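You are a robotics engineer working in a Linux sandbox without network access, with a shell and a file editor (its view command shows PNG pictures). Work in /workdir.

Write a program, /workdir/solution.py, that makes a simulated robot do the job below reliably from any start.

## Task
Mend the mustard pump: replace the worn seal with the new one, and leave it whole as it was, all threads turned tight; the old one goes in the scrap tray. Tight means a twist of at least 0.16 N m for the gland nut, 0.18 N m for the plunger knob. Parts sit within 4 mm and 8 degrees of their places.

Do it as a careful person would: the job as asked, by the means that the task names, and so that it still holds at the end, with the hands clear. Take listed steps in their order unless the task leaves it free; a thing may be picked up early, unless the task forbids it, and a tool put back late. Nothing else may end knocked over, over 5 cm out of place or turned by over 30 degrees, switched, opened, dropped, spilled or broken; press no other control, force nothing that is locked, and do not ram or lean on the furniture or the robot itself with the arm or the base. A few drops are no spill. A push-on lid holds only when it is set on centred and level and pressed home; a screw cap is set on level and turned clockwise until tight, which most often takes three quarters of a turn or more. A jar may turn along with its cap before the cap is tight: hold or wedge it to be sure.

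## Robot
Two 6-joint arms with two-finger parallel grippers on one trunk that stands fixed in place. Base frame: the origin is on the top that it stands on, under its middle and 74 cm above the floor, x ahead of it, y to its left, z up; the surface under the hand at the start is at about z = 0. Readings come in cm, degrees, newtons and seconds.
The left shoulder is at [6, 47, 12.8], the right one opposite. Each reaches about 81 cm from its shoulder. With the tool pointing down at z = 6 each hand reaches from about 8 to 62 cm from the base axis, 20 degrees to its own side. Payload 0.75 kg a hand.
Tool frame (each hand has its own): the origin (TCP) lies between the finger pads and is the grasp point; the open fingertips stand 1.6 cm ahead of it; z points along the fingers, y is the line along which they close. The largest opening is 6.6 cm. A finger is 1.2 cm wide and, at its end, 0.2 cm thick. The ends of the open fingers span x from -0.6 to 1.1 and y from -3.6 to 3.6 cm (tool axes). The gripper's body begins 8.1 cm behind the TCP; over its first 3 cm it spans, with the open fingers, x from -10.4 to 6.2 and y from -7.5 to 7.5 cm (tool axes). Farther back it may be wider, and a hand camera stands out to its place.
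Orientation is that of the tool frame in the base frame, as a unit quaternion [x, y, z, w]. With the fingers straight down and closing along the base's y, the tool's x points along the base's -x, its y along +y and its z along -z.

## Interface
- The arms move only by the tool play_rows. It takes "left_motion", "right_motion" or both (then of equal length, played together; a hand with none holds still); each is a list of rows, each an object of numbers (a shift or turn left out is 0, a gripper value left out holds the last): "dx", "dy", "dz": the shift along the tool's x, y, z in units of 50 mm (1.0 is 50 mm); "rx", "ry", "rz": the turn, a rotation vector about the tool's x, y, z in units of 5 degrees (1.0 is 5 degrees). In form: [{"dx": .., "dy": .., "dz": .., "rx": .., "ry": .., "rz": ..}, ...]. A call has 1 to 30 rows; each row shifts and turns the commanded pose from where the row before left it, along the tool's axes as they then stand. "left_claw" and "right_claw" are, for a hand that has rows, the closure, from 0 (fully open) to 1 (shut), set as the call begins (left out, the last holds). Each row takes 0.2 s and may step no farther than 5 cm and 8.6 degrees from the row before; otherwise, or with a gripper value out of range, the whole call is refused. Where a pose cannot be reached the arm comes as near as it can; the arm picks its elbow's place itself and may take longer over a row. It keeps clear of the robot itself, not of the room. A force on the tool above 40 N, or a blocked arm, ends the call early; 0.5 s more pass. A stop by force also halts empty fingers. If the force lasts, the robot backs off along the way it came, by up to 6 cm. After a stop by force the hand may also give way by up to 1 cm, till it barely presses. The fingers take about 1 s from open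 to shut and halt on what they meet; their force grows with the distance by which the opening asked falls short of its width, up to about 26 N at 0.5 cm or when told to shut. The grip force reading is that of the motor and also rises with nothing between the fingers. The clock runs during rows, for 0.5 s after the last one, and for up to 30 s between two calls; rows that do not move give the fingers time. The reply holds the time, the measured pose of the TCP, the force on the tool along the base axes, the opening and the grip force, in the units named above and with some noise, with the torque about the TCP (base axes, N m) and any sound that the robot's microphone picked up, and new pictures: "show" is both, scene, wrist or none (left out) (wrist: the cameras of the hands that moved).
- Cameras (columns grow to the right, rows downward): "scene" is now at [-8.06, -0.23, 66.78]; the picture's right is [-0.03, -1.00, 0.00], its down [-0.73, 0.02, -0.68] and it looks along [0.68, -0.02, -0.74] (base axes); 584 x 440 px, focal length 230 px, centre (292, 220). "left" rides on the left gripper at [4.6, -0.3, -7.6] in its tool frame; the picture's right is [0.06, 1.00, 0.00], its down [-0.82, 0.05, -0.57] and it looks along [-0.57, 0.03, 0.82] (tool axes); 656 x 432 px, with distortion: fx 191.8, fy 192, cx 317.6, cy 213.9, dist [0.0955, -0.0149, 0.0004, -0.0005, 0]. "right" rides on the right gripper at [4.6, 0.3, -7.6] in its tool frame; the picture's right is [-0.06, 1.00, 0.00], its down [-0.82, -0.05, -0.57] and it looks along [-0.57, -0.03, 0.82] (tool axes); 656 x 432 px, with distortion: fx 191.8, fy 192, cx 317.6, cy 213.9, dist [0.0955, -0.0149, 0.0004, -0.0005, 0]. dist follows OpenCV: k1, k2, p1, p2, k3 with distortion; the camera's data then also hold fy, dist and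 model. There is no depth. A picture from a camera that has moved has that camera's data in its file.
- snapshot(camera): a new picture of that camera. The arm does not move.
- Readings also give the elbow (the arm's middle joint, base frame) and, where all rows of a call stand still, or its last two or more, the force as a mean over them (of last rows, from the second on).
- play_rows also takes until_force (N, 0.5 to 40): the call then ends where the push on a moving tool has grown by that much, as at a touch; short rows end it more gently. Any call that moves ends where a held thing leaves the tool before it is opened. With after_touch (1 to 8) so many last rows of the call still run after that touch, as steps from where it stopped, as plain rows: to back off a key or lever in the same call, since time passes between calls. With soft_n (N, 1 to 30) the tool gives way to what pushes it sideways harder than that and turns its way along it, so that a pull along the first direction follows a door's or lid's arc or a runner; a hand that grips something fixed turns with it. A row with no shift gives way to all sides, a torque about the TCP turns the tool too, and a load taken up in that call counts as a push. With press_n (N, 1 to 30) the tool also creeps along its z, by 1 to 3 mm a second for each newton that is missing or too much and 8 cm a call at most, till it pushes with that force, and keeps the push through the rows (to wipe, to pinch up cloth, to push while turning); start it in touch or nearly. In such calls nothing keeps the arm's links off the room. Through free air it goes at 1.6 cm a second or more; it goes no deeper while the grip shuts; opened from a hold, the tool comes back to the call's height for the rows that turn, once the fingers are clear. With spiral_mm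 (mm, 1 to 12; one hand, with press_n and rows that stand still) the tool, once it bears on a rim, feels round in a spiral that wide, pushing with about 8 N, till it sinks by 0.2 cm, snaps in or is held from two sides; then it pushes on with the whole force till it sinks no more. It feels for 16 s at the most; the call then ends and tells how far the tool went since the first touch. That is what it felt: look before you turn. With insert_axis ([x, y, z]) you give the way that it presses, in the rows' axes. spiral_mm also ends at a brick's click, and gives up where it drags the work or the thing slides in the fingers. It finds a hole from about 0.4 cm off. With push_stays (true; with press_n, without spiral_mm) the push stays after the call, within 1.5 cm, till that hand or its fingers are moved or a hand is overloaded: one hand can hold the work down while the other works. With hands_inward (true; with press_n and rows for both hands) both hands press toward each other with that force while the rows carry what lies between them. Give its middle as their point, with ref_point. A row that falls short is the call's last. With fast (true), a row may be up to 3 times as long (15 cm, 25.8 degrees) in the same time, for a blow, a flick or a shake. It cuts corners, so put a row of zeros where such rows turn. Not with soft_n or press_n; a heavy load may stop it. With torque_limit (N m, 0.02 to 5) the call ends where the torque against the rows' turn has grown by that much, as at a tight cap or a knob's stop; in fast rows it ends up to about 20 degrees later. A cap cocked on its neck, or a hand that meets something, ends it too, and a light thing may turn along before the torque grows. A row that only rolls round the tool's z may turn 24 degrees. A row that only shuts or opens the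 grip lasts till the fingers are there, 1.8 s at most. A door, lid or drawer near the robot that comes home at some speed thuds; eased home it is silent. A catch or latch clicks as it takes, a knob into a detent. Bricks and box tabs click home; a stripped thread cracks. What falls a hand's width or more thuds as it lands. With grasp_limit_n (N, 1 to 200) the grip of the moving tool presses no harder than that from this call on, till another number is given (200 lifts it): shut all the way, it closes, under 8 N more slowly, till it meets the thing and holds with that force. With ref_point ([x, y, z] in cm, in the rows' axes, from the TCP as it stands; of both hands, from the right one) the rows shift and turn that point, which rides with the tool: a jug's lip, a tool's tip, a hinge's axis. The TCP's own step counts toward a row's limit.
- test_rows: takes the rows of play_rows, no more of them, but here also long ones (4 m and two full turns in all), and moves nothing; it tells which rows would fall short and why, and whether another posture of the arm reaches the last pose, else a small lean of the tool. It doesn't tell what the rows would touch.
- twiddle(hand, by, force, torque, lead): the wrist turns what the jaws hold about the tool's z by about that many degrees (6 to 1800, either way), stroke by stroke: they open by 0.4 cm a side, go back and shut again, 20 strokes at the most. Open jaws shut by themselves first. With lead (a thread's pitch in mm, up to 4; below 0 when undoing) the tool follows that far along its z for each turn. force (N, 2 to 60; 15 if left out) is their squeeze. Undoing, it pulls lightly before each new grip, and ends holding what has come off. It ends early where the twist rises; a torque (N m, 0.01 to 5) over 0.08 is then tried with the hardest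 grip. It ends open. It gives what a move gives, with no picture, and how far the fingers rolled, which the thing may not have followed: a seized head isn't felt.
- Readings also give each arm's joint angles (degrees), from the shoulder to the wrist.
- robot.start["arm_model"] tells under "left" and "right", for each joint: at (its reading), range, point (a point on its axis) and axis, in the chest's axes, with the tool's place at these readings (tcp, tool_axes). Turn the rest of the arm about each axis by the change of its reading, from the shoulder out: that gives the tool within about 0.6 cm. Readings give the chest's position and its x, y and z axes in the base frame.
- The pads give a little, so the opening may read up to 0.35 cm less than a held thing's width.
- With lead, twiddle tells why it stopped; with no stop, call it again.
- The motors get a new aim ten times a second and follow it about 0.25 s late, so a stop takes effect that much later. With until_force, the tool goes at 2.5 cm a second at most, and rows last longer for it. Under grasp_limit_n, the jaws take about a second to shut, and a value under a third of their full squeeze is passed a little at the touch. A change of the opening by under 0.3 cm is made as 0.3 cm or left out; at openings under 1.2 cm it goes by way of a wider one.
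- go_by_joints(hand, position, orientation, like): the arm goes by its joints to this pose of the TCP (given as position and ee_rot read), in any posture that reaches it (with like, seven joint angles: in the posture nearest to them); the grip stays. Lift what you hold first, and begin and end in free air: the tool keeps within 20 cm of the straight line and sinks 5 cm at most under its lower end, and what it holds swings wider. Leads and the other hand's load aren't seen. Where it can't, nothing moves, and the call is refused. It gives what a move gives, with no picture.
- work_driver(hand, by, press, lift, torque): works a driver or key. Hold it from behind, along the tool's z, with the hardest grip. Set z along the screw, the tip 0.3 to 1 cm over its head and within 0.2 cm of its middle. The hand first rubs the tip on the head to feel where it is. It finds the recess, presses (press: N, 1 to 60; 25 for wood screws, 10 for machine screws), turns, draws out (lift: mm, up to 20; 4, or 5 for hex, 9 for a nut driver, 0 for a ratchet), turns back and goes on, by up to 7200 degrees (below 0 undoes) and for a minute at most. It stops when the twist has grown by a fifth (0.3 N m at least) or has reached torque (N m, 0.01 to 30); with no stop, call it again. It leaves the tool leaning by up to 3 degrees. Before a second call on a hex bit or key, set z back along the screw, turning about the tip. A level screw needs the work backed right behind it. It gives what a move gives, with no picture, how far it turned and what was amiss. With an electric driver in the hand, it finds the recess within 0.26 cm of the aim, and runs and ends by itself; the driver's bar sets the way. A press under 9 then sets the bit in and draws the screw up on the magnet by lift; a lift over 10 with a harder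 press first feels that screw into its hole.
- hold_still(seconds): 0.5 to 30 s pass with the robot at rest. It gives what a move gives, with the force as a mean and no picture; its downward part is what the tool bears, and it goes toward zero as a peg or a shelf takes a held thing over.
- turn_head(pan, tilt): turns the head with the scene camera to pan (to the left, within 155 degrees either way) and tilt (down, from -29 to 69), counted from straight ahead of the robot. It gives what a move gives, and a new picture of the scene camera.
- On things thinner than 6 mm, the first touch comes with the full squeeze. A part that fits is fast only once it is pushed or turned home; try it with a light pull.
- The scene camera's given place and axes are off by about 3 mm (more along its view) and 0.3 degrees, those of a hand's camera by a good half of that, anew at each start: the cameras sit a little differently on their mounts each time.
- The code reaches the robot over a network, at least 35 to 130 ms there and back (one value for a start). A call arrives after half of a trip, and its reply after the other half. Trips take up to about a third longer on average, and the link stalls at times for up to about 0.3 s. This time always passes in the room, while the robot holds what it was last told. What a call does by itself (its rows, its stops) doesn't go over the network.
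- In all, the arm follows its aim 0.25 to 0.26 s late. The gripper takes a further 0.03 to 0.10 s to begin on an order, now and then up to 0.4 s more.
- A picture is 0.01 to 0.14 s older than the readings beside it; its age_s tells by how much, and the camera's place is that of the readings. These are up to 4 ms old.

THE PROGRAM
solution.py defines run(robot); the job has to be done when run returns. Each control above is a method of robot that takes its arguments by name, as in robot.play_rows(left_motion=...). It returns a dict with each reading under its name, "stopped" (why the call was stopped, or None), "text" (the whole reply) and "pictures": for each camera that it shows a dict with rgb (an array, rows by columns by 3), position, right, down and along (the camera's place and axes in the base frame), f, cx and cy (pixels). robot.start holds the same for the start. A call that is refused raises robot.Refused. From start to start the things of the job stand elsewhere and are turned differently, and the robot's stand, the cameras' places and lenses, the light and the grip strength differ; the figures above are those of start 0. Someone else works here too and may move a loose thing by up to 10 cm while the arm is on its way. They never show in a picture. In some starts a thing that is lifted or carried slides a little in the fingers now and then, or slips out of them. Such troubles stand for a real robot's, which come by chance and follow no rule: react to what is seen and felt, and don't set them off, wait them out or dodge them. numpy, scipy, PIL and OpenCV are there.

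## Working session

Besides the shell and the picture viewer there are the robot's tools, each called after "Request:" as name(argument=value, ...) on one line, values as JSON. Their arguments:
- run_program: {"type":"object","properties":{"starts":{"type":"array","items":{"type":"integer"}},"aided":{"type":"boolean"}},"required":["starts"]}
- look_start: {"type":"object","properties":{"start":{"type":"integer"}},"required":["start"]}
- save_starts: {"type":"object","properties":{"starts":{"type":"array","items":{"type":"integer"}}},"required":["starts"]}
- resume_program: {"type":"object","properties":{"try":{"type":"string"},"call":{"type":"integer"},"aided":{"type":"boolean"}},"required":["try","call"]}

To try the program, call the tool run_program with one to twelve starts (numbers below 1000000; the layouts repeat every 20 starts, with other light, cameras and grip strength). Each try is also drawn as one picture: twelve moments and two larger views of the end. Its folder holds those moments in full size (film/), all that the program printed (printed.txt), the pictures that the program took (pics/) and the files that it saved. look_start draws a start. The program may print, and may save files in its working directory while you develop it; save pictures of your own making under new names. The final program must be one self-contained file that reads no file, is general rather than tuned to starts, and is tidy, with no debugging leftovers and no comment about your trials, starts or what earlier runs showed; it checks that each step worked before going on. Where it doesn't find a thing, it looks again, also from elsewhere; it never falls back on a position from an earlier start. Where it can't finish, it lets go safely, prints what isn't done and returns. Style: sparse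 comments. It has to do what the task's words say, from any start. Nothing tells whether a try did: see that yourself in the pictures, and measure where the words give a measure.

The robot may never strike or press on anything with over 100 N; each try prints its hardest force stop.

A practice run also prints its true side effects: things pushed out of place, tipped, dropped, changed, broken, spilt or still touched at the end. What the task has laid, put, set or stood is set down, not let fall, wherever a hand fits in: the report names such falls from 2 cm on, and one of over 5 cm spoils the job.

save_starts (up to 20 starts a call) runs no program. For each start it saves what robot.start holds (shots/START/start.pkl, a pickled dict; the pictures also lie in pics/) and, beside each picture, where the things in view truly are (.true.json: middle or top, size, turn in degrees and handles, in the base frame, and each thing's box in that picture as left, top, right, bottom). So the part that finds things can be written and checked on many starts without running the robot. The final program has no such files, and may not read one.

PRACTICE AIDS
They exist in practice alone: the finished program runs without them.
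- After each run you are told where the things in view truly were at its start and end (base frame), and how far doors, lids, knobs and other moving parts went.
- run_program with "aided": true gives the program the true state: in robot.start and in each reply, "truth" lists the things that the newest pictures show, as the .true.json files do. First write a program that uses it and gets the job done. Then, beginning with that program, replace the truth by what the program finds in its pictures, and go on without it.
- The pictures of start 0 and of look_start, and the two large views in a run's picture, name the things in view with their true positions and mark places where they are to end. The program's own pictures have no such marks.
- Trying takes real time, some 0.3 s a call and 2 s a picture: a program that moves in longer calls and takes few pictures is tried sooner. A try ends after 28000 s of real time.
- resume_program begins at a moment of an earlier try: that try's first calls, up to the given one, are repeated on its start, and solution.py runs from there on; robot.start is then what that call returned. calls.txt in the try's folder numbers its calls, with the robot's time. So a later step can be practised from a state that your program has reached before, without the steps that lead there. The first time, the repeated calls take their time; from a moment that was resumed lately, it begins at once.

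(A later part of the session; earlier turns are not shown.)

```bash
cd /workdir && cat src/c_parts.py
```

```text
LID_Z, ROD_TOP = 10.4, 20.8
PUMP = [(5.9, 0, LID_Z), (1.6, LID_Z, 12.7), (.6, 12.7, ROD_TOP)]
JAR = Shape([(5.7, 0, 10)], [('near', 5.7, 0, 'dark')])
LID = Shape([(6, -.5, 0)], [('far', 6, 0, 'grey')])
NUT_TOP = Shape([(2.15, 0, 4.)], [('all', 2.14, 4., 'dark')])
KNOB_TOP = Shape([(2.05, 0, 1.7), (1.89, 1.7, 2.02)],
                 [('back', 1.89, 2.02, 'yellow'), ('far', 2.05, 1.7, 'yellow'), ('near', 2.05, .04, 'yellow'),
                  ('side', 2.05, (0, 1.7), 'yellow')])
KNOB = Shape([(2.05, 0, 1.48), (1.8, 1.48, 1.9)],
             [('top', 1.8, 1.9, 'yellow'), ('top', 2.05, 1.48, 'yellow'), ('bottom', 2.05, 0, 'yellow'),
              ('side', 2.05, (0, 1.48), 'yellow')], .07)


def cylinder(r, h, channel, rough=.07):
    return Shape([(r, 0, h)], [('top', r, h, channel), ('bottom', r, 0, channel), ('side', r, (0, h), channel)], rough)


def by_ends(axis):
    return abs(axis[1]) > .7


def squared(axis):
    """An axis in the tool frame as the flat fingers leave it."""
    return unit(axis * ([0, 1, 0] if by_ends(axis) else [1, 0, 1]))


class Part:
    """A part of the pump, whose foot belongs at the height seat."""
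    pitch = 0.

    def __init__(self, name, shape, colour, seat, force=20, fill=.2):
        self.name, self.shape, self.colour, self.seat, self.free, self.force = name, shape, colour, seat, seat, force
        self.fill = fill  # how well its colour has to match its outline
        self.radius, self.height, self.width = shape.radius, shape.height, 2 * shape.radius - .07
        self.hold = 2.6 if self.height > 3 else 1.9  # height of the TCP above its foot
        self.level = seat  # None while it is off the pump
        self.centre, self.axis = None, UP  # where it was last seen off the pump
        self.missed = []  # where the fingers have closed on it in vain
        self.held = None  # its centre and axis in the tool frame

    def points(self, centre, axis, margin=0.):
        return rims(self.radius + margin, -self.height / 2 - margin, self.height / 2 + margin, centre, axis)

    def rise(self, axis):
        """Height of its centre above what it rests on."""
        return self.height / 2 * abs(axis[2]) + self.radius * np.hypot(axis[0], axis[1])

    def span(self, axis):
        """Its size between the fingers, if its axis in the tool frame is this."""
        return self.height if by_ends(axis) else self.width

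    def slant(self, axis):
        """The lean of the tool that stands it upright, if its axis in the tool frame is this."""
        turn = 90 if by_ends(axis) else np.degrees(np.arctan2(axis[0], -axis[2]))
        return turn if self.pitch else (turn + 90) % 180 - 90

    def way_up(self, view, centre, axis):
        return axis if axis[2] >= 0 else -axis

    def fit(self, view, centre, axis, **options):
        """Its centre and axis from a guess at them, and the share of its outline that is seen there."""
        fit = Fit(view, [self.shape], centre - axis * self.height / 2, axis, **options)
        return fit.at(self.height / 2), fit.axis, fit.share[0] * min(1, fit.count[0] / 15)

    def locate(self, view, near, table):
        """Finds how it stands or lies near a place; False if it is not there."""
        patch, floor = view.mask(self.colour) & view.shadow([rims(self.radius + 2, -2, 2, near)]), table.floor(near)
        plain = ~table.pump_edges(view)

        def rest(axis, search):
            centre, lying = view.on_plane(view.project(near), floor + self.rise(axis))[0], abs(axis[2]) < .1
            centre, axis, share = self.fit(view, centre, axis, shift=np.array([.6, .6, .1]), tilt=6 if lying else .5, search=search)
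            body = view.shadow([self.points(centre, axis)])
            overlap = (body & patch).sum() / ((body | patch & plain).sum() + 1)
            room = table.from_pump(self.points(centre, axis)).min() > -.5
            score = (share + overlap - .05 * lying) * (share > .42 and overlap > self.fill and room)
            return score, centre, unit(axis * FLAT) if lying else UP * np.sign(axis[2])

        poses = [rest(self.axis, 12)]
        for search, enough in ((12, 1.5), (30, 1.2)):
            if max(pose[0] for pose in poses) < enough:
                poses += [rest(axis, search) for axis in [UP, -UP] + [heading(turn) for turn in range(0, 360, 24)]]
        score, centre, axis = max(poses, key=lambda pose: pose[0])
        self.score = score
        if score:
            self.centre, self.axis = centre, self.way_up(view, centre, axis if axis @ self.axis > -.5 else -axis)
        return score > 0


class Screwed(Part):
    """A part that comes off its thread at the height free; bore is the radius of the hole in its foot."""

    def __init__(self, name, shape, colour, seat, free, pitch, tight, bore, from_above):
        super().__init__(name, shape, colour, seat, fill=.35)
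        self.free, self.pitch, self.tight, self.bore, self.from_above = free, pitch, tight, bore, from_above

    def way_up(self, view, centre, axis):
        """Tells top from foot by the dark bore, if an end faces the camera."""
        out = axis * np.sign(axis @ (view.t - centre))
        end = centre + out * self.height / 2
        inner, outer = (view.values(view.rgb.sum(2), np.concatenate([rims(r, 0, 0, end, out) for r in radii]))
                        for radii in (self.bore * np.array([.55, .7, .85]), self.bore + np.array([.25, .35])))
        if angle(out, unit(view.t - end)) > 55 or min(len(inner), len(outer)) < 30:
            return axis
        self.ratio = np.percentile(inner, 25) / np.median(outer)
        return -out if np.percentile(inner, 25) < .7 * np.median(outer) else out
```

```bash
cd /workdir && cat src/d_table.py
```

```text
def disc(r):
    return cv2.getStructuringElement(cv2.MORPH_ELLIPSE, (2 * int(r / CELL) + 1,) * 2)


def distance(cells):
    return CELL * (distance_transform_edt(~cells) - distance_transform_edt(cells))


def sample(field, P):
    return map_coordinates(field, ((np.atleast_2d(P) - GROUND[0, 0])[:, :2] / CELL).T, order=1, mode='nearest')


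def from_above(view, mask, z=0.):
    return cv2.remap(mask.astype(np.uint8), view.project(GROUND + z * UP).astype(np.float32), None, cv2.INTER_NEAREST)


def beside(across, above):
    """Distance from an upright body, from the distances to its side and to its top."""
    return np.hypot(np.maximum(across, 0), np.maximum(above, 0)) + np.minimum(np.maximum(across, above), 0)


class Plate:
    """A flat oblong thing on the table."""

    def __init__(self, colour, length, width, top):
        self.colour, self.size, self.top = colour, np.array([length, width]), top
        self.middle, self.axes = np.full(3, 1e3), np.eye(3)

    def find(self, view):
        _, labels, stats, _ = cv2.connectedComponentsWithStats(view.mask(self.colour).astype(np.uint8))
        for i in np.argsort(-stats[1:, 4])[:20] + 1:
            P = view.on_plane(np.argwhere(labels == i)[:, ::-1], .8 * self.top)[:, :2].astype(np.float32)
            middle, sides, turn = cv2.minAreaRect(P)
            oblong = cv2.contourArea(cv2.convexHull(P)) > .85 * np.prod(sides)
            if oblong and (abs(np.sort(sides)[::-1] / self.size - 1) < .2).all():
                self.middle, self.axes = np.r_[middle, 0], rot((turn + 90 * (sides[0] < sides[1])) * UP)
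                return True
        return False

    def inside(self, P):
        return (self.size / 2 - abs((P - self.middle) @ self.axes)[..., :2]).min(-1)


class Table:
    """What stands on the table and where there is room."""

    def __init__(self, parts):
        self.parts, self.pump, self.spout, self.first = parts, None, None, None
        self.tall, self.bare, self.unsure = None, None, None  # maps of distances
        self.tray, self.board = Plate('red', 15, 11, 2.5), Plate('white', 7, 7, .8)

    def solids(self):
        return PUMP + [(part.radius, part.level, part.level + part.height) for part in self.parts if part.level is not None]

    def pump_bodies(self, margin=.3):
        """The jar, and then all that stands on its lid."""
        bodies = [rims(r + margin, z0, z1 + margin, self.pump, n=32) for r, z0, z1 in self.solids()]
        if self.spout is not None:
            bodies += [rims(.5 + margin, 4, 11, self.pump + 12.4 * UP, self.spout),
                       rims(.5 + margin, LID_Z, 12.8, self.pump + 4.5 * self.spout)]
        return bodies

    def pump_edges(self, view):
        """The pixels that show the lid's rim and what belongs on the lid."""
        outer, inner = (view.shadow([rims(r, LID_Z, LID_Z, self.pump, n=32)]) for r in (6.7, 5.3))
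        return outer & ~inner | view.shadow(self.pump_bodies()[1:], 2)

    def find_pump(self, view):
        """Finds the pump by its lid, a grey disc with bare table around it."""
        inner, outer = disc(5.5).astype(np.float32), disc(8.5) - np.pad(disc(6.5), int(2 / CELL)).astype(np.float32)
        steel = from_above(view, view.mask('steel'), LID_Z).astype(np.float32)
        wood = from_above(view, view.mask('wood'), LID_Z).astype(np.float32)
        score = cv2.filter2D(steel, -1, inner / inner.sum()) * cv2.filter2D(wood, -1, outer / outer.sum())
        score *= (GROUND[..., 0] > 8) & (abs(GROUND[..., 1]) < 40)
        foot = GROUND[np.unravel_index(score.argmax(), score.shape)]
        if score.max() < .3:
            return False
        foot = Fit(view, [JAR, LID], foot, UP, [0, LID_Z], np.array([.7, .7, .1]), .1).foot * FLAT
        if self.spout is not None and np.linalg.norm(foot - self.pump) > 2.5:
            self.spout = None
        self.pump = foot
        return True

    def find_spout(self, views):
        turns = np.radians(np.arange(0, 360, 2))
        ways = np.c_[np.cos(turns), np.sin(turns), 0 * turns]
        score = np.zeros(len(ways))
        for view in views:
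            for r in (6.5, 7.5, 8.5, 9.5):
                for side, weight in ((0, 2), (1, -1), (-1, -1)):
                    uv = view.project(self.pump + r * ways + side * np.cross(UP, ways) + 12.6 * UP)
                    u, v = np.clip(uv.round().astype(int), 0, [view.w - 1, view.h - 1]).T
                    score += weight * np.where(view.sees(uv), view.mask('grey')[v, u], .5)
        self.spout = ways[score.argmax()]

    def map(self, view):
        """Whatever is not bare table is taken to be tall if it is large; a lost part is where it has changed or is hidden."""
        self.first = self.first or view
        view.compare(self.first)
        wood, red = from_above(view, view.mask('wood')), from_above(view, view.mask('red'))
        behind = from_above(view, view.shadow(self.pump_bodies(), 1))
        taken = 1 - cv2.morphologyEx(wood, cv2.MORPH_CLOSE, disc(.5))
        other = cv2.morphologyEx(taken & ~behind & ~cv2.dilate(red, disc(2)) & 1, cv2.MORPH_CLOSE, disc(1))
        tall = (cv2.dilate(cv2.morphologyEx(other, cv2.MORPH_OPEN, disc(4.5)), disc(3)) & other) > 0
        self.tall, self.bare = distance(tall), distance((taken | behind) > 0)
        self.unsure = distance((from_above(view, view.changed) | behind) > 0)

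    def floor(self, p):
        if np.linalg.norm((p - self.pump) * FLAT) < 5.7:
            return LID_Z
        return .4 if self.tray.inside(p) > 0 else self.board.top * (self.board.inside(p) > 0)

    def shows_tray(self, view, p):
        """Whether the tray's floor is seen on all sides of p."""
        red = view.values(view.mask('red'), rims(2.3, .4, .4, p * FLAT))
        return len(red) > 6 and red.mean() > .6

    def from_pump(self, P):
        r = np.linalg.norm((P - self.pump) * FLAT, axis=1)
        return np.min([beside(r - radius, P[:, 2] - top) for radius, _, top in PUMP], 0)

    def clearance(self, P, parts=()):
        """Distance of each point from the nearest thing."""
        Q, z = P - self.pump, P[:, 2]
        r = np.hypot(Q[:, 0], Q[:, 1])
        gaps = [beside(sample(self.tall, P), z - 27), self.from_pump(P),
                beside(abs(self.tray.inside(P) - .3) - .3, z - self.tray.top), beside(-self.board.inside(P), z - self.board.top),
                beside(np.linalg.norm((P - self.board.middle) * FLAT, axis=1) - .4, z - 1.6)]
        if self.spout is None:
            gaps.append(beside(r - 11, z - 13.2))
        else:
            gaps.append(beside(np.linalg.norm(Q * FLAT - np.clip(Q @ self.spout, 4, 10.2)[:, None] * self.spout, axis=1) - .6,
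                               np.maximum(z - 13.2, 8.5 - z)))
        for part in parts:
            if part.level is not None:
                gaps.append(beside(r - part.radius, z - part.level - part.height))
            elif part.centre is not None:
                reach = np.hypot(part.radius, part.height / 2)
                gaps.append(np.linalg.norm(P - part.centre, axis=1) - reach)
        return np.min(gaps, 0)
```

```bash
cd /workdir && sed -n 1,340p src/e_job.py
```

```text
ABOVE_ROD = ROD_TOP + 2.8
STROKE = 320
HARDEST = 200
TRIES = 8
GRAZE = .3  # by so much the rough outlines of the hand and of things may overlap
LEANS = (0, 20, -25, 38, -52)  # leaning farther, the gripper's body would meet the table


class Blocked(Trouble):
    pass


def frame(jaws, lean):
    """Tool axes for fingers that close along jaws and lean about that line."""
    return rot(jaws * lean) @ np.stack([np.cross(UP, jaws), jaws, -UP], 1)


def looks_down(R):
    """Whether the camera of a hand with these axes sees what it takes from above."""
    return R[2, 0] > -.6


def twice_at(place, places):
    return sum(np.linalg.norm(place - p) < 2 for p in places) > 1


def tip_depth(R):
    return -(FINGER_EDGE[1:3] @ R.T)[:, 2].min()


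class Job:
    def __init__(self, robot):
        self.robot = robot
        self.hands = [Hand(robot, 'left'), Hand(robot, 'right')]
        self.knob = Screwed('plunger knob', KNOB, 'yellow', 19.3, 20.05, .125, .18, .42, KNOB_TOP)
        self.spring = Part('spring', cylinder(1.06, 3.9, 'coil', .12), 'coil', 15.3, fill=.5)
        self.nut = Screwed('gland nut', cylinder(2.14, 3.8, 'black'), 'black', 11.5, 12.7, .2, .16, 1.6, NUT_TOP)
        self.bush = Part('bush', cylinder(1.25, 1.2, 'white'), 'white', 13.7)
        self.worn = Part('worn seal', cylinder(1.35, 1., 'ochre'), 'ochre', 12.7, 10)
        self.seal = Part('new seal', cylinder(1.35, 1., 'blue'), 'blue', 12.7, 10)
        self.seal.level = None
        self.parts = [self.worn, self.seal, self.bush, self.nut, self.spring, self.knob]
        self.table, self.worker, self.active = Table(self.parts), None, None

    # Getting about

    def other(self, hand):
        return self.hands[hand is self.hands[0]]

    def crowding(self, hand, q, points, ignore=None, floor=False):
        """A cost for how near these points of the hand, and its forearm, come to things, and the least gap."""
        p, R, joints, _ = hand.chain(q + hand.fix[:6])
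        P, margin = p + points @ R.T, .6 * (points[:, 2] < -6)
        gaps = self.table.clearance(P, [part for part in self.parts if part not in (ignore, hand.load)]) - margin
        arm = np.linspace(joints[4], joints[2], 8)[:4] - self.table.pump
        gaps = np.r_[np.minimum(gaps, P[:, 2] - margin) if floor else gaps, beside(np.hypot(*arm.T[:2]) - 6, arm[:, 2] - ROD_TOP - 5)]
        least = min(gaps.min(), (P[:, 2] - margin).min())
        return .4 * np.sqrt((np.maximum(0, 3 - gaps) ** 4).sum()) + 40 * max(0, -least), least

    def route(self, hand, ways):
        """The joint path of that way which keeps clearest of everything; None if all are blocked."""
        points = hand.outline(hand.width)
        best, limit = (np.inf, None), min(0, self.crowding(hand, hand.q, points)[1]) - GRAZE
        for way in ways:
            path = [hand.q]
            for q in way:
                if q is not None:
                    path += hand.line(path[-1], q, 2.5)
            costs, gaps = np.array([self.crowding(hand, q, points, floor=True) for q in path[1:]]).T
            if gaps.min() > limit and len(path) + 4 * costs.sum() < best[0]:
                best = len(path) + 4 * costs.sum(), path[1:]
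            if len(way) == 1 and not costs.any():
                break
        return best[1]

    def travel(self, hand, end):
        if end is None:
            raise Blocked(f'the {hand.side} hand does not reach there')
        if self.active is not hand:
            self.go_home()
            self.active = hand
        p1, R1 = hand.pose(end)

        def over(p, along, roll, z):
            for back in (0, 4, 8, 12):
                q = hand.posture(p * FLAT + z * UP + back * unit(hand.base - p * FLAT), along if z < 15 else -UP, roll)
                if q is not None:
                    return q

        ways = [[]]
        for z in (9, 16, 24):
            first = [over(hand.p, hand.R[:, 2], hand.q[5], z)] if z > hand.p[2] + 1 else []
            last = [over(p1, R1[:, 2], end[5], z)] if z > p1[2] + 1 else []
            ways += [first + last] + [first, last] * bool(first and last)
        ways += [[over(p1, R1[:, 2], end[5], hand.p[2])], [over(hand.p, hand.R[:, 2], hand.q[5], p1[2])]]
        path = (self.route(hand, [way + [end] for way in ways])
                or self.route(hand, [[hand.backed(hand.q, 6)] + way + [hand.backed(end, 6), end] for way in ways]))
        if path is None:
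            raise Blocked(f'the {hand.side} hand has no free way')
        hand.follow(path)

    def home(self, hand):
        return hand.posture(hand.base + [20, 0, 33])

    def go_home(self):
        hand = self.active
        if hand:
            self.travel(hand, self.home(hand))
            self.active = None

    def over_pump(self, roll, z):
        self.travel(self.worker, self.worker.posture(self.table.pump + z * UP, roll=roll))

    def facing(self, hand, offset):
        """Posture at this offset from the pump, on the hand's own side, with its camera toward the pump."""
        offset = np.array(offset) * [1, hand.sign, 1]
        return hand.placed(self.table.pump + offset, frame(unit(np.cross(offset, UP)), 0))

    def choose(self, hand, part, options, run_up=7):
        """Cost and posture of the best of these options (cost, TCP, axes), given reach and room."""
        best = np.inf, None
        for cost, p, R in sorted(options, key=lambda option: option[0]):
            if cost >= best[0]:
                break
            q = hand.placed(p, R)
            back = None if q is None else hand.backed(q, run_up)
            if back is not None and max(abs(q[5]), abs(back[5])) < 166 and abs(q - back).max() < 40:
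                points = hand.outline(part.span(part.held[1] if hand.load else R.T @ part.axis) + 1.6)
                crowding, gap = self.crowding(hand, q, points, part)
                cost += crowding + max(0, 35 - min(q[4], back[4])) / 4
                cost += abs(q[5] - hand.q[5]) / 200 + min(np.linalg.norm(rotvec(R.T @ hand.R)), 15) / 20
                if cost < best[0] and min(gap, *(self.crowding(hand, k, points, part)[1] for k in (back, (q + back) / 2))) > -GRAZE:
                    best = cost, q
        return best

    # Looking

    def survey(self):
        self.go_home()
        for tilt in (58, 48, 68):
            view = View(self.robot.turn_head(pan=0, tilt=tilt)['pictures']['scene'])
            if self.table.find_pump(view) and self.table.tray.find(view):
                self.table.board.find(view)
                self.table.map(view)
                return view
        raise Trouble('the pump and the tray are not to be seen')

    def circle_pump(self):
        views = []
        for roll in (-120, 0, 120):
            self.over_pump(roll, 25)
            views.append(self.worker.look())
        return views

    def look_down_rod(self, z):
        hand, roll = self.worker, STROKE / 2 * self.worker.sign
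        q = hand.posture(self.table.pump + 15 * UP, roll=roll)
        self.travel(hand, None if q is None else hand.posture(self.table.pump + z * UP - 4.5 * hand.pose(q)[1][:, 0], roll=roll))
        return hand.look()

    def see_whole_pump(self, view, nut, slide=0.):
        fit = Fit(view, [JAR, LID, nut, KNOB_TOP], self.table.pump, UP,
                  [0, LID_Z, self.nut.seat, self.knob.seat], 1, 5, np.array([0, 0, slide, slide]), 25)
        if np.sort(fit.share)[-2] < .5:
            raise Trouble('the pump is not where it was')
        return fit

    def calibrate(self, hand):
        table, fits = self.table, []
        hand.fix = np.zeros(12)
        for offset in ((-6, 22, 26), (-6, 21, 12)) + ((-12, 14, 20),) * (hand is not self.worker):
            self.travel(hand, self.facing(hand, offset))
            fits.append(self.see_whole_pump(hand.look(), self.nut.shape))
        if hand is self.worker:
            fits += [self.see_whole_pump(view, NUT_TOP) for view in self.circle_pump()]
        foot = hand.calibrate(fits, table.pump)
        if hand is self.worker:
            table.pump = foot
            for fit in fits:
                fit.view.R, fit.view.t = hand.camera(fit.view.q, hand.fix)
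            table.find_spout([fit.view for fit in fits])

    def take_stock(self):
        for hand in self.hands:
            found = hand.find_mount(self.robot.start)
            hand.follow(hand.line(hand.q, self.home(hand), 4))
            if not found:
                hand.find_mount(hand.play(STILL, show='wrist'))
        self.seal.centre = next(iter(self.spot_part(self.survey(), self.seal, self.table.pump)), None)
        self.worker = min(self.hands, key=lambda hand: np.linalg.norm(hand.base - self.table.pump))
        self.calibrate(self.other(self.worker))
        self.calibrate(self.worker)

    def see_pump(self, view, part=None):
        """Finds the pump's axis anew, and the height of a threaded part on it."""
        hand, table = self.worker, self.table
        shown = [p for p in (self.nut, self.knob) if p.level is not None]
        blockers = [(p.shape, table.pump + p.level * UP, UP) for p in (self.spring,) if p.level is not None]
        if hand.load:
            centre, axis = hand.load_pose()
            blockers.append((hand.load.shape, centre - axis * hand.load.height / 2, axis))
        for search in (10, 25):
            fit = Fit(view, [LID] + [p.from_above for p in shown], table.pump, UP, [LID_Z] + [p.level for p in shown],
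                      np.array([.5, .5, .08]), .25, [0] + [.3 * (p is part) for p in shown], search, blockers)
            if fit.share[0] > .55 and fit.share[-1] > .35:
                break
        if fit.share[0] < .4:
            raise Trouble('the pump is not where it was')
        table.pump = fit.at(fit.levels[-1] + 2) * FLAT
        if part in shown:
            if fit.share[-1] < .35:
                part.level = part.centre = None
                raise Trouble(f'the {part.name} is not seen on the pump')
            part.level = fit.levels[-1] + fit.foot[2]
        return fit

    def see_load(self, hand, view):
        """Finds how the part sits in the fingers, in which it may have slid or turned."""
        part, (centre, axis), best = hand.load, hand.load_pose(), .4
        slides = [0, .6, -.6] + list(np.arange(1.3, part.height - 1, .7))
        for turn, slide in [(0, slide) for slide in slides] + [(turn, 0) for turn in (10, -10, 20, -20, 30, -30, 45, -45)]:
            c, a, share = part.fit(view, centre + slide * hand.R[:, 2], rot(turn * hand.R[:, 1]) @ axis, shift=.4, tilt=1, search=16)
            c, a = hand.R.T @ (c - hand.p), hand.R.T @ a
            score = share - abs(turn) / 400 - .07 * (turn != 0 or slide > 1)
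            if score > best and abs(c[1]) < .25:
                best, part.held = score, (c, squared(a))
            if best > .9:
                break
        return best

    def spot_part(self, view, part, near, within=46.):
        """Places where a picture shows something like the part, the nearest first."""
        table = self.table
        known = [p.points(p.centre, p.axis, .7) for p in self.parts if p is not part and p.level is None and p.centre is not None]
        anywhere = part is self.seal
        mask = view.mask(part.colour) & ~view.shadow(known, 1) & ~table.pump_edges(view) & (view.changed | anywhere)
        places = [p for p in patches(view, mask & ~view.shadow(table.pump_bodies(), 1), part.shape, part.height / 2)
                  if sample(table.tall, p) > -1 and (anywhere or sample(table.unsure, p) < 2)]
        places += [p for p in patches(view, mask, part.shape, LID_Z + part.height / 2) if table.floor(p) == LID_Z]
        away = [np.linalg.norm((p - near) * FLAT) for p in places]
        return [places[i] for i in np.argsort(away) if away[i] < within]

    def examine(self, view, part):
        """Finds the pose of a loose part in a close picture."""
        return any(part.locate(view, p, self.table) for p in [part.centre] + self.spot_part(view, part, part.centre, 14)[:2])

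    def on_rod(self, part):
        """Whether this part is the uppermost on the pump."""
        view = self.look_down_rod(25)
        self.see_pump(view)
        centre, _, share = part.fit(view, self.table.pump + (part.free + part.height / 2) * UP, UP,
                                    shift=np.array([.15, .15, .3]), tilt=.3)
        top = view.values(view.mask(part.colour), rims(part.radius - .3, part.height / 2, part.height / 2, centre))
        return share > .6 and top.sum() > .4 * len(top)

    def viewpoints(self, part):
        yield self.survey()
        if self.on_rod(part):
            part.level = part.free
            raise Trouble(f'the {part.name} is back on the pump')
        views = self.circle_pump()
        self.table.find_spout(views)
        yield from views
        for hand in (self.worker, self.other(self.worker)):
            for offset in ((-6, 22, 26), (11, 13, 22), (-13, 8, 22), (0, 40, 24)):
                with suppress(Blocked):
                    self.travel(hand, self.facing(hand, offset))
                    yield hand.look()
        self.go_home()
        for pan in (40, -40):
            yield View(self.robot.turn_head(pan=pan, tilt=55)['pictures']['scene'])

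    # Picking up and setting down

    def grasp(self, hand, part):
        """The best posture for taking a loose part, and its cost; one that is not upright is taken so that it can be stood up."""
        floor, options = part.centre[2] - part.rise(part.axis), []
        lying = bool(abs(part.axis[2]) < .5)
        for turn in range(0, 360, 18):
            skew = abs((turn + 45) % 90 - 45) * lying
            for lean in LEANS * (skew < 20):
                R = frame(rot(turn * UP) @ part.axis if lying else heading(turn), lean)
                slant = part.slant(R.T @ part.axis)
                p = part.centre - R @ [.3, 0, part.hold - part.height / 2]
                p[2] = max(p[2], floor + .2 + tip_depth(R))
                beyond = abs(slant - np.clip(slant, min(LEANS), max(LEANS)))
                cost = 8 * (abs(slant) > 7) + .4 * beyond + abs(lean) / 30 + skew + 15 * by_ends(R.T @ part.axis)
                options.append((cost, p, R))
        return self.choose(hand, part, options)

    def lookout(self, hand, part):
        """The best posture for looking down on a loose part, and its cost."""
        options, pump = [], self.table.pump
        for turn in range(0, 360, 30):
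            R = frame(heading(turn), 0)
            for height in (5.5, 10, 15, 21):
                p = part.centre + (part.height / 2 + height) * UP - 2 * R[:, 0]
                unseen = hidden(part.points(part.centre, UP) - pump, p + R @ hand.mount - pump, self.table.solids()).mean()
                options.append((height + 30 * unseen, p, R))
        return self.choose(hand, part, options, 1)

    def best_hand(self, user, part, plan):
        plans = [(cost + 8 * (hand is not user), hand, q) for hand in self.hands for cost, q in [plan(hand, part)]]
        return min(plans, key=lambda plan: plan[0])[1:]

    def hover(self, user, part):
        """Brings the best placed hand over the part and looks at it; the posture for taking it, or None."""
        seen = False
        for _ in range(6):
            hand, q = self.best_hand(user, part, self.grasp)
            if q is not None and (seen or looks_down(hand.pose(q)[1])):
                p, R = hand.pose(q)
                over, width = p - R[:, 2] * (2 * part.rise(part.axis) + 3), part.span(R.T @ part.axis) + 1.6
                if abs(hand.width - width) > .3:
                    hand.open(width)
                if seen and np.linalg.norm(hand.p - over) < 2.5 and np.linalg.norm(rotvec(R.T @ hand.R)) < 15:
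                    return q
                self.travel(hand, hand.placed(over, R, q))
                if not looks_down(R):
                    return q
            elif seen:
                return None
            else:
                hand, q = self.best_hand(user if q is None else hand, part, self.lookout)
                self.travel(hand, q)
            if not self.examine(hand.look(), part) and not seen:
                return None
            seen = True

    def guesses(self, part):
        """Puts the part, in mind, at one likely place after another."""
        last, tried = part.centre, []
        if last is not None:
            yield
        part.centre = None
        for view in self.viewpoints(part):
            for place in self.spot_part(view, part, self.table.pump if last is None else last)[:3]:
                if not twice_at(place, tried):
                    tried.append(place)
                    part.centre, part.axis = place, UP
```

```bash
cd /workdir && sed -n 341,700p src/e_job.py
```

```text
                    yield
                    part.centre = None

    def find(self, user, part):
        """Like hover, but looks about if the part is not in its last place."""
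        for _ in self.guesses(part):
            with suppress(Blocked):
                q = self.hover(user, part)
                if q is not None and not twice_at(part.centre, part.missed):
                    return q
        part.missed = []
        raise Trouble(f'the {part.name} is not to be found within reach')

    def close_on(self, hand, part, centre, axis, force):
        opening = hand.width
        hand.shut(force)
        width, axis, loose_on_rod = hand.width, squared(hand.R.T @ axis), part.level is not None and not part.pitch
        if not -.35 < width - part.span(axis) < (.12 if loose_on_rod and part is self.bush else .35):
            if loose_on_rod and width > part.width:
                part.level += .2  # the fingers have caught what lies under it
            elif loose_on_rod:
                part.level = part.centre = None
            hand.open(opening)
            raise Trouble(f'the fingers closed to {width} cm, which is not the {part.name}')
        hand.load, hand.grip = part, width
        part.held = hand.R.T @ (centre - hand.p) * [1, 0, 1], axis

    def pick(self, user, part):
        q = self.find(user, part)
        hand = self.active
        p, R = hand.pose(q)
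        hand.move(p - R[:, 2] * (2 * part.rise(part.axis) + .3), R)
        hand.settle(p, .15)
        part.missed.append(part.centre)
        self.close_on(hand, part, part.centre, part.axis, part.force)
        part.missed = []
        hand.move(hand.p + 4 * unit(UP - R[:, 2]), step=1.5)
        return hand

    def free_spots(self, part, users):
        """Costs and places of bare table that all these hands reach."""
        table, P = self.table, GROUND[::3, ::3].reshape(-1, 3)
        from_pump = np.linalg.norm(P - table.pump, axis=1)
        cost = 4 * np.maximum(0, 5 - sample(table.bare, P)) ** 2 + .3 * np.maximum(0, 13 - sample(table.tall, P)) ** 2
        cost += np.maximum(0, 16 - from_pump) ** 2 * .4 + .15 * from_pump
        for user in users:
            out = np.linalg.norm(P - user.base, axis=1)
            cost += np.maximum(0, abs(out - 38) - 12) ** 2 * .15 + 100 * (out > 57)
        for p in self.parts:
            if p is not part and p.level is None and p.centre is not None:
                cost += 2 * np.maximum(0, 9 - np.linalg.norm(P - p.centre * FLAT, axis=1)) ** 2
        return [(cost[i], P[i]) for i in np.argsort(cost)[:40:2]]

    def touch_down(self, part, spot, R):
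        """Place of the TCP at which the held part, or else a fingertip, meets the spot."""
        centre, axis = R @ part.held[0], R @ part.held[1]
        return spot - centre * FLAT + max(part.rise(axis) - centre[2], tip_depth(R)) * UP

    def stance(self, hand, spots):
        """The best posture for setting the held part on one of these spots: upright, or else a quarter turn nearer to that."""
        part, options = hand.load, []
        slant = part.slant(part.held[1])
        for quarters in range(-2, 3):
            ideal = slant - 90 * quarters
            for lean in {0, np.clip(ideal, min(LEANS), max(LEANS)), np.clip(ideal, -25, 20)}:
                off = (lean - ideal) / (6 if quarters or part.height > 3 else 14)
                for turn in range(0, 360, 30) if abs(off) < 3 else ():
                    R = frame(heading(turn), lean)
                    options += [(cost + 15 * abs(quarters) + off ** 2 + abs(lean) / 15, self.touch_down(part, spot, R), R)
                                for cost, spot in spots]
        return self.choose(hand, part, options)[1]

    def set_down(self, hand, spots):
        part = hand.load
        for _ in range(3):
            q, slant = self.stance(hand, spots), part.slant(part.held[1])
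            if q is None:
                raise Trouble(f'no place for the {part.name}')
            p, R = hand.pose(q)
            spot = min((s for _, s in spots), key=lambda s: np.linalg.norm(self.touch_down(part, s, R) - p))
            self.travel(hand, hand.placed(p + 4 * UP, R, q))
            view = hand.look()
            if self.table.tray.inside(spot) > 0 and not self.table.shows_tray(view, spot):
                raise Trouble('the tray is not where it was')
            self.see_load(hand, view)
            if abs(part.slant(part.held[1]) - slant) < 7:
                break
        p = self.touch_down(part, spot, R)
        hand.settle(p + .7 * UP, .4, .4)
        hand.move(p - .3 * UP, step=.4, touching=True)
        hand.relax()
        part.centre, axis = hand.load_pose()
        part.axis = unit(axis * FLAT) if abs(axis[2]) < .4 else UP * np.sign(axis[2])
        hand.open(part.span(part.held[1]) + 1.6)
        hand.move(hand.p - R[:, 2] * (2 * part.rise(part.axis) + 3), step=1.5)
        if looks_down(R) and not self.examine(hand.look(), part):
            raise Trouble(f'the {part.name} is not where it was set down')

    def put_aside(self, hand, *users):
        self.set_down(hand, self.free_spots(hand.load, (hand,) + users))

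    def fetch(self, user, part, upright=True):
        """Ends with the part in this hand."""
        for _ in range(7):
            hand = self.pick(user, part)
            if hand is user and (abs(part.slant(part.held[1])) < 8 or not upright):
                return
            self.put_aside(hand, user)
        raise Trouble(f'could not take up the {part.name}')

    # At the pump

    def on_axis(self, hand):
        return np.linalg.norm((hand.p - self.table.pump) * FLAT) < 1.5

    def take_hold(self, part, roll, force):
        hand, clear = self.worker, part.level + part.height + 2.2
        if not self.on_axis(hand):
            self.over_pump(roll, max(ABOVE_ROD, clear + .5))
        if not 1 < hand.width - part.width < 2:
            hand.open(part.width + 1.5)
        if abs(hand.q[5] - roll) > 5:
            hand.spin(roll)
        self.see_pump(hand.look(), part)
        if hand.p[2] > clear + 2:
            hand.move(self.table.pump + clear * UP)
            self.see_pump(hand.look(), part)
        grip = self.table.pump + (part.level + part.hold) * UP
        if part.height > 1.5:
            hand.settle(grip, .12)
        else:
            hand.settle(grip + (part.height - .75) * UP, .2, .12)
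            hand.relax()
        self.close_on(hand, part, self.table.pump + (part.level + part.height / 2) * UP, UP, force)

    def stroke(self, part, way, force, **options):
        """Takes hold of the part and turns it along its thread, clockwise for way = 1."""
        hand, rows = self.worker, 30 if way > 0 else 14
        turn = way * STROKE / rows
        self.take_hold(part, way * STROKE / 2 * hand.sign, force)
        hand.relax(.3)
        return hand.play([[0, 0, part.pitch * turn / 360, 0, 0, turn]] * rows, **options)

    def unscrew(self, part):
        hand, lead = self.worker, part.pitch * STROKE / 360
        due = (part.free - part.level) / lead + .5
        for n in range(1, 14):
            self.stroke(part, -1, HARDEST)
            if n > due and part.level > part.free - 1.2 * part.pitch:
                p = hand.p
                hand.move(p + 1.3 * UP, step=.4, touching=True)
                if hand.p[2] > p[2] + .7:
                    return
                hand.move(p, touching=True)
            part.level = min(part.level + lead, part.free)
            hand.open(part.width + 1.4)
        raise Trouble(f'the {part.name} does not come loose')

    def take_off(self, part):
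        hand = self.worker
        if part.pitch:
            self.unscrew(part)
        else:
            self.take_hold(part, 0., part.force)
        part.level = None
        top = self.table.pump + (ROD_TOP + part.hold + 1.2) * UP
        spare = next((z for z in (1.5, 1, .5) if hand.posture(top + (z + .3) * UP) is not None), 0)
        hand.move(top + spare * UP, step=.8)
        if hand.p[2] < top[2] - .4:
            hand.settle(top, .3, .35)
        self.see_load(hand, hand.look())
        foot = hand.load_pose()[0][2] - part.height / 2
        if foot < ROD_TOP + .3:
            hand.move(hand.p - (foot - part.free) * UP, step=.8, touching=True)
            part.level = part.free
            raise Trouble(f'the {part.name} has slid in the fingers')

    def put_on(self, part):
        """Lowers the held part over the rod as far as it goes without turning."""
        hand, table = self.worker, self.table
        view = self.look_down_rod(ROD_TOP + part.hold + 1.5)
        self.see_load(hand, view)
        self.see_pump(view)
        centre, axis = part.held
        if abs(part.slant(axis)) > 9:
            raise Trouble(f'the {part.name} has turned in the fingers')
        foot = centre + axis * np.sign(axis[2]) * part.height / 2

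        def at(level):
            return table.pump + level * UP - hand.R @ foot

        def gap():
            return hand.p[2] - at(part.free)[2]

        hand.move(at(ROD_TOP + 1.2))
        hand.shut(HARDEST)
        hand.settle(at(ROD_TOP + .5), .07)
        while gap() > .4:
            before = gap()
            goal = max(before - 1.4, -.3)
            hand.move(at(part.free + goal), step=.5, touching=True)
            if gap() > max(goal + .6, .4):
                hand.feel()
                if gap() > max(before - .3, .55):
                    raise Trouble(f'the {part.name} does not go over the rod')
                if gap() < .55:
                    break
        part.level = part.free
        hand.relax()

    def tighten(self, part):
        """Turns on in small steps with the hardest grip; True if the twist, less friction, was enough."""
        hand, twists, snug = self.worker, [], None
        self.take_hold(part, 100 * hand.sign, HARDEST)
        hand.relax(.5)
        for _ in range(30):
            hand.play([[0, 0, 0, 0, 0, 3]] + [STILL[0]] * 2)
            twists.append(hand.twist)
            if snug is None and hand.twist > .15:
                snug = hand.q[5]
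            if hand.twist > part.tight + .18 or snug is not None and abs(hand.q[5] - snug) > 26:
                break
        hand.open(part.width + 1.4)
        return max(twists) > part.tight + .12

    def screw_on(self, part):
        hand = self.worker
        for _ in range(11):
            snug = self.stroke(part, 1, 12, torque_limit=.12)['stopped'] or hand.twist > .14
            part.level = max(part.level - part.pitch * STROKE / 360, part.seat)
            hand.open(part.width + 1.4)
            if snug and self.tighten(part):
                self.see_pump(hand.look(), part)
                if part.level < part.seat + .3:
                    return
                break
        if part.level > part.seat + .3:
            self.take_off(part)
        raise Trouble(f'the {part.name} does not go tight on its seat')

    # The steps of the job; each can be begun again after recover

    def remove(self, part):
        if part.level is not None:
            self.take_off(part)
        else:
            self.pick(self.worker, part)
        self.put_aside(self.active)

    def scrap(self, part):
        tray = self.table.tray
        hand = min(self.hands, key=lambda h: np.linalg.norm(h.base - tray.middle))
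        if part.level is not None:
            self.take_off(part)
        if self.other(hand).load:
            self.put_aside(self.other(hand), hand)
        if not hand.load:
            self.find(hand, part)
            if self.table.shows_tray(self.active.look(), part.centre):
                return
            self.fetch(hand, part, upright=False)
        self.set_down(hand, [(0, tray.middle + .4 * UP)])
        if not self.table.shows_tray(hand.look(), part.centre):
            raise Trouble(f'the {part.name} is not in the tray')

    def install(self, part):
        hand = self.worker
        if part.level is None:
            self.fetch(hand, part)
            self.put_on(part)
        elif not part.pitch:
            self.take_hold(part, 0., part.force)
        hand.open(part.width + 1.4)
        if part.pitch:
            self.screw_on(part)
        hand.move(self.table.pump + (ABOVE_ROD + 1) * UP, step=1.5)
        if not part.pitch and not self.on_rod(part):
            part.level = part.centre = None
            raise Trouble(f'the {part.name} is not on the pump')

    def inspect(self):
        self.travel(self.worker, self.facing(self.worker, (-6, 22, 26)))
        levels = self.see_whole_pump(self.worker.look(), self.nut.shape, .5).levels
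        for part, level in zip((self.nut, self.knob), levels[2:]):
            if level > part.seat + .35:
                raise Trouble(f'the {part.name} is not on its seat')
        self.scrap(self.worn)
        self.go_home()

    def recover(self):
        """Backs off, takes a new look at the table and sets down what is still held."""
        hand = self.active
        if hand:
            hand.take(self.robot.hold_still(seconds=1))
            part = hand.load
            if part and (part.level is not None or hand.slipped()):
                part.centre = None
                hand.open(part.width + 1.4)
            rise = ABOVE_ROD + 1 - hand.p[2] if self.on_axis(hand) else min(4, 20 - hand.p[2])
            if rise > 0:
                hand.move(hand.p + rise * UP, hand.R, step=1)
        self.survey()
        if hand and hand.load:
            self.put_aside(hand)

    def attempt(self, step, *parts):
        """Does a step, beginning again after trouble; False if it cannot be done."""
        for tries in range(TRIES):
            try:
                if tries:
                    self.recover()
                step(*parts)
                return True
            except Exception as trouble:
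                print(f'Trouble: {trouble}')
        return False

    def steps(self):
        return ([('finding the pump and the tray', self.take_stock)]
                + [(f'taking off the {p.name}', self.remove, p) for p in (self.knob, self.spring, self.nut, self.bush)]
                + [('putting the worn seal in the tray', self.scrap, self.worn)]
                + [(f'fitting the {p.name}', self.install, p) for p in (self.seal, self.bush, self.nut, self.spring, self.knob)]
                + [('the final check', self.inspect)])


def run(robot):
    job = Job(robot)
    steps = job.steps()
    while steps and job.attempt(*steps[0][1:]):
        del steps[0]
    if steps:
        job.attempt(job.recover)
        job.attempt(job.go_home)
        print('Not done: ' + ', '.join(step[0] for step in steps))
    else:
        print('The pump is mended and the worn seal is in the tray.')
```

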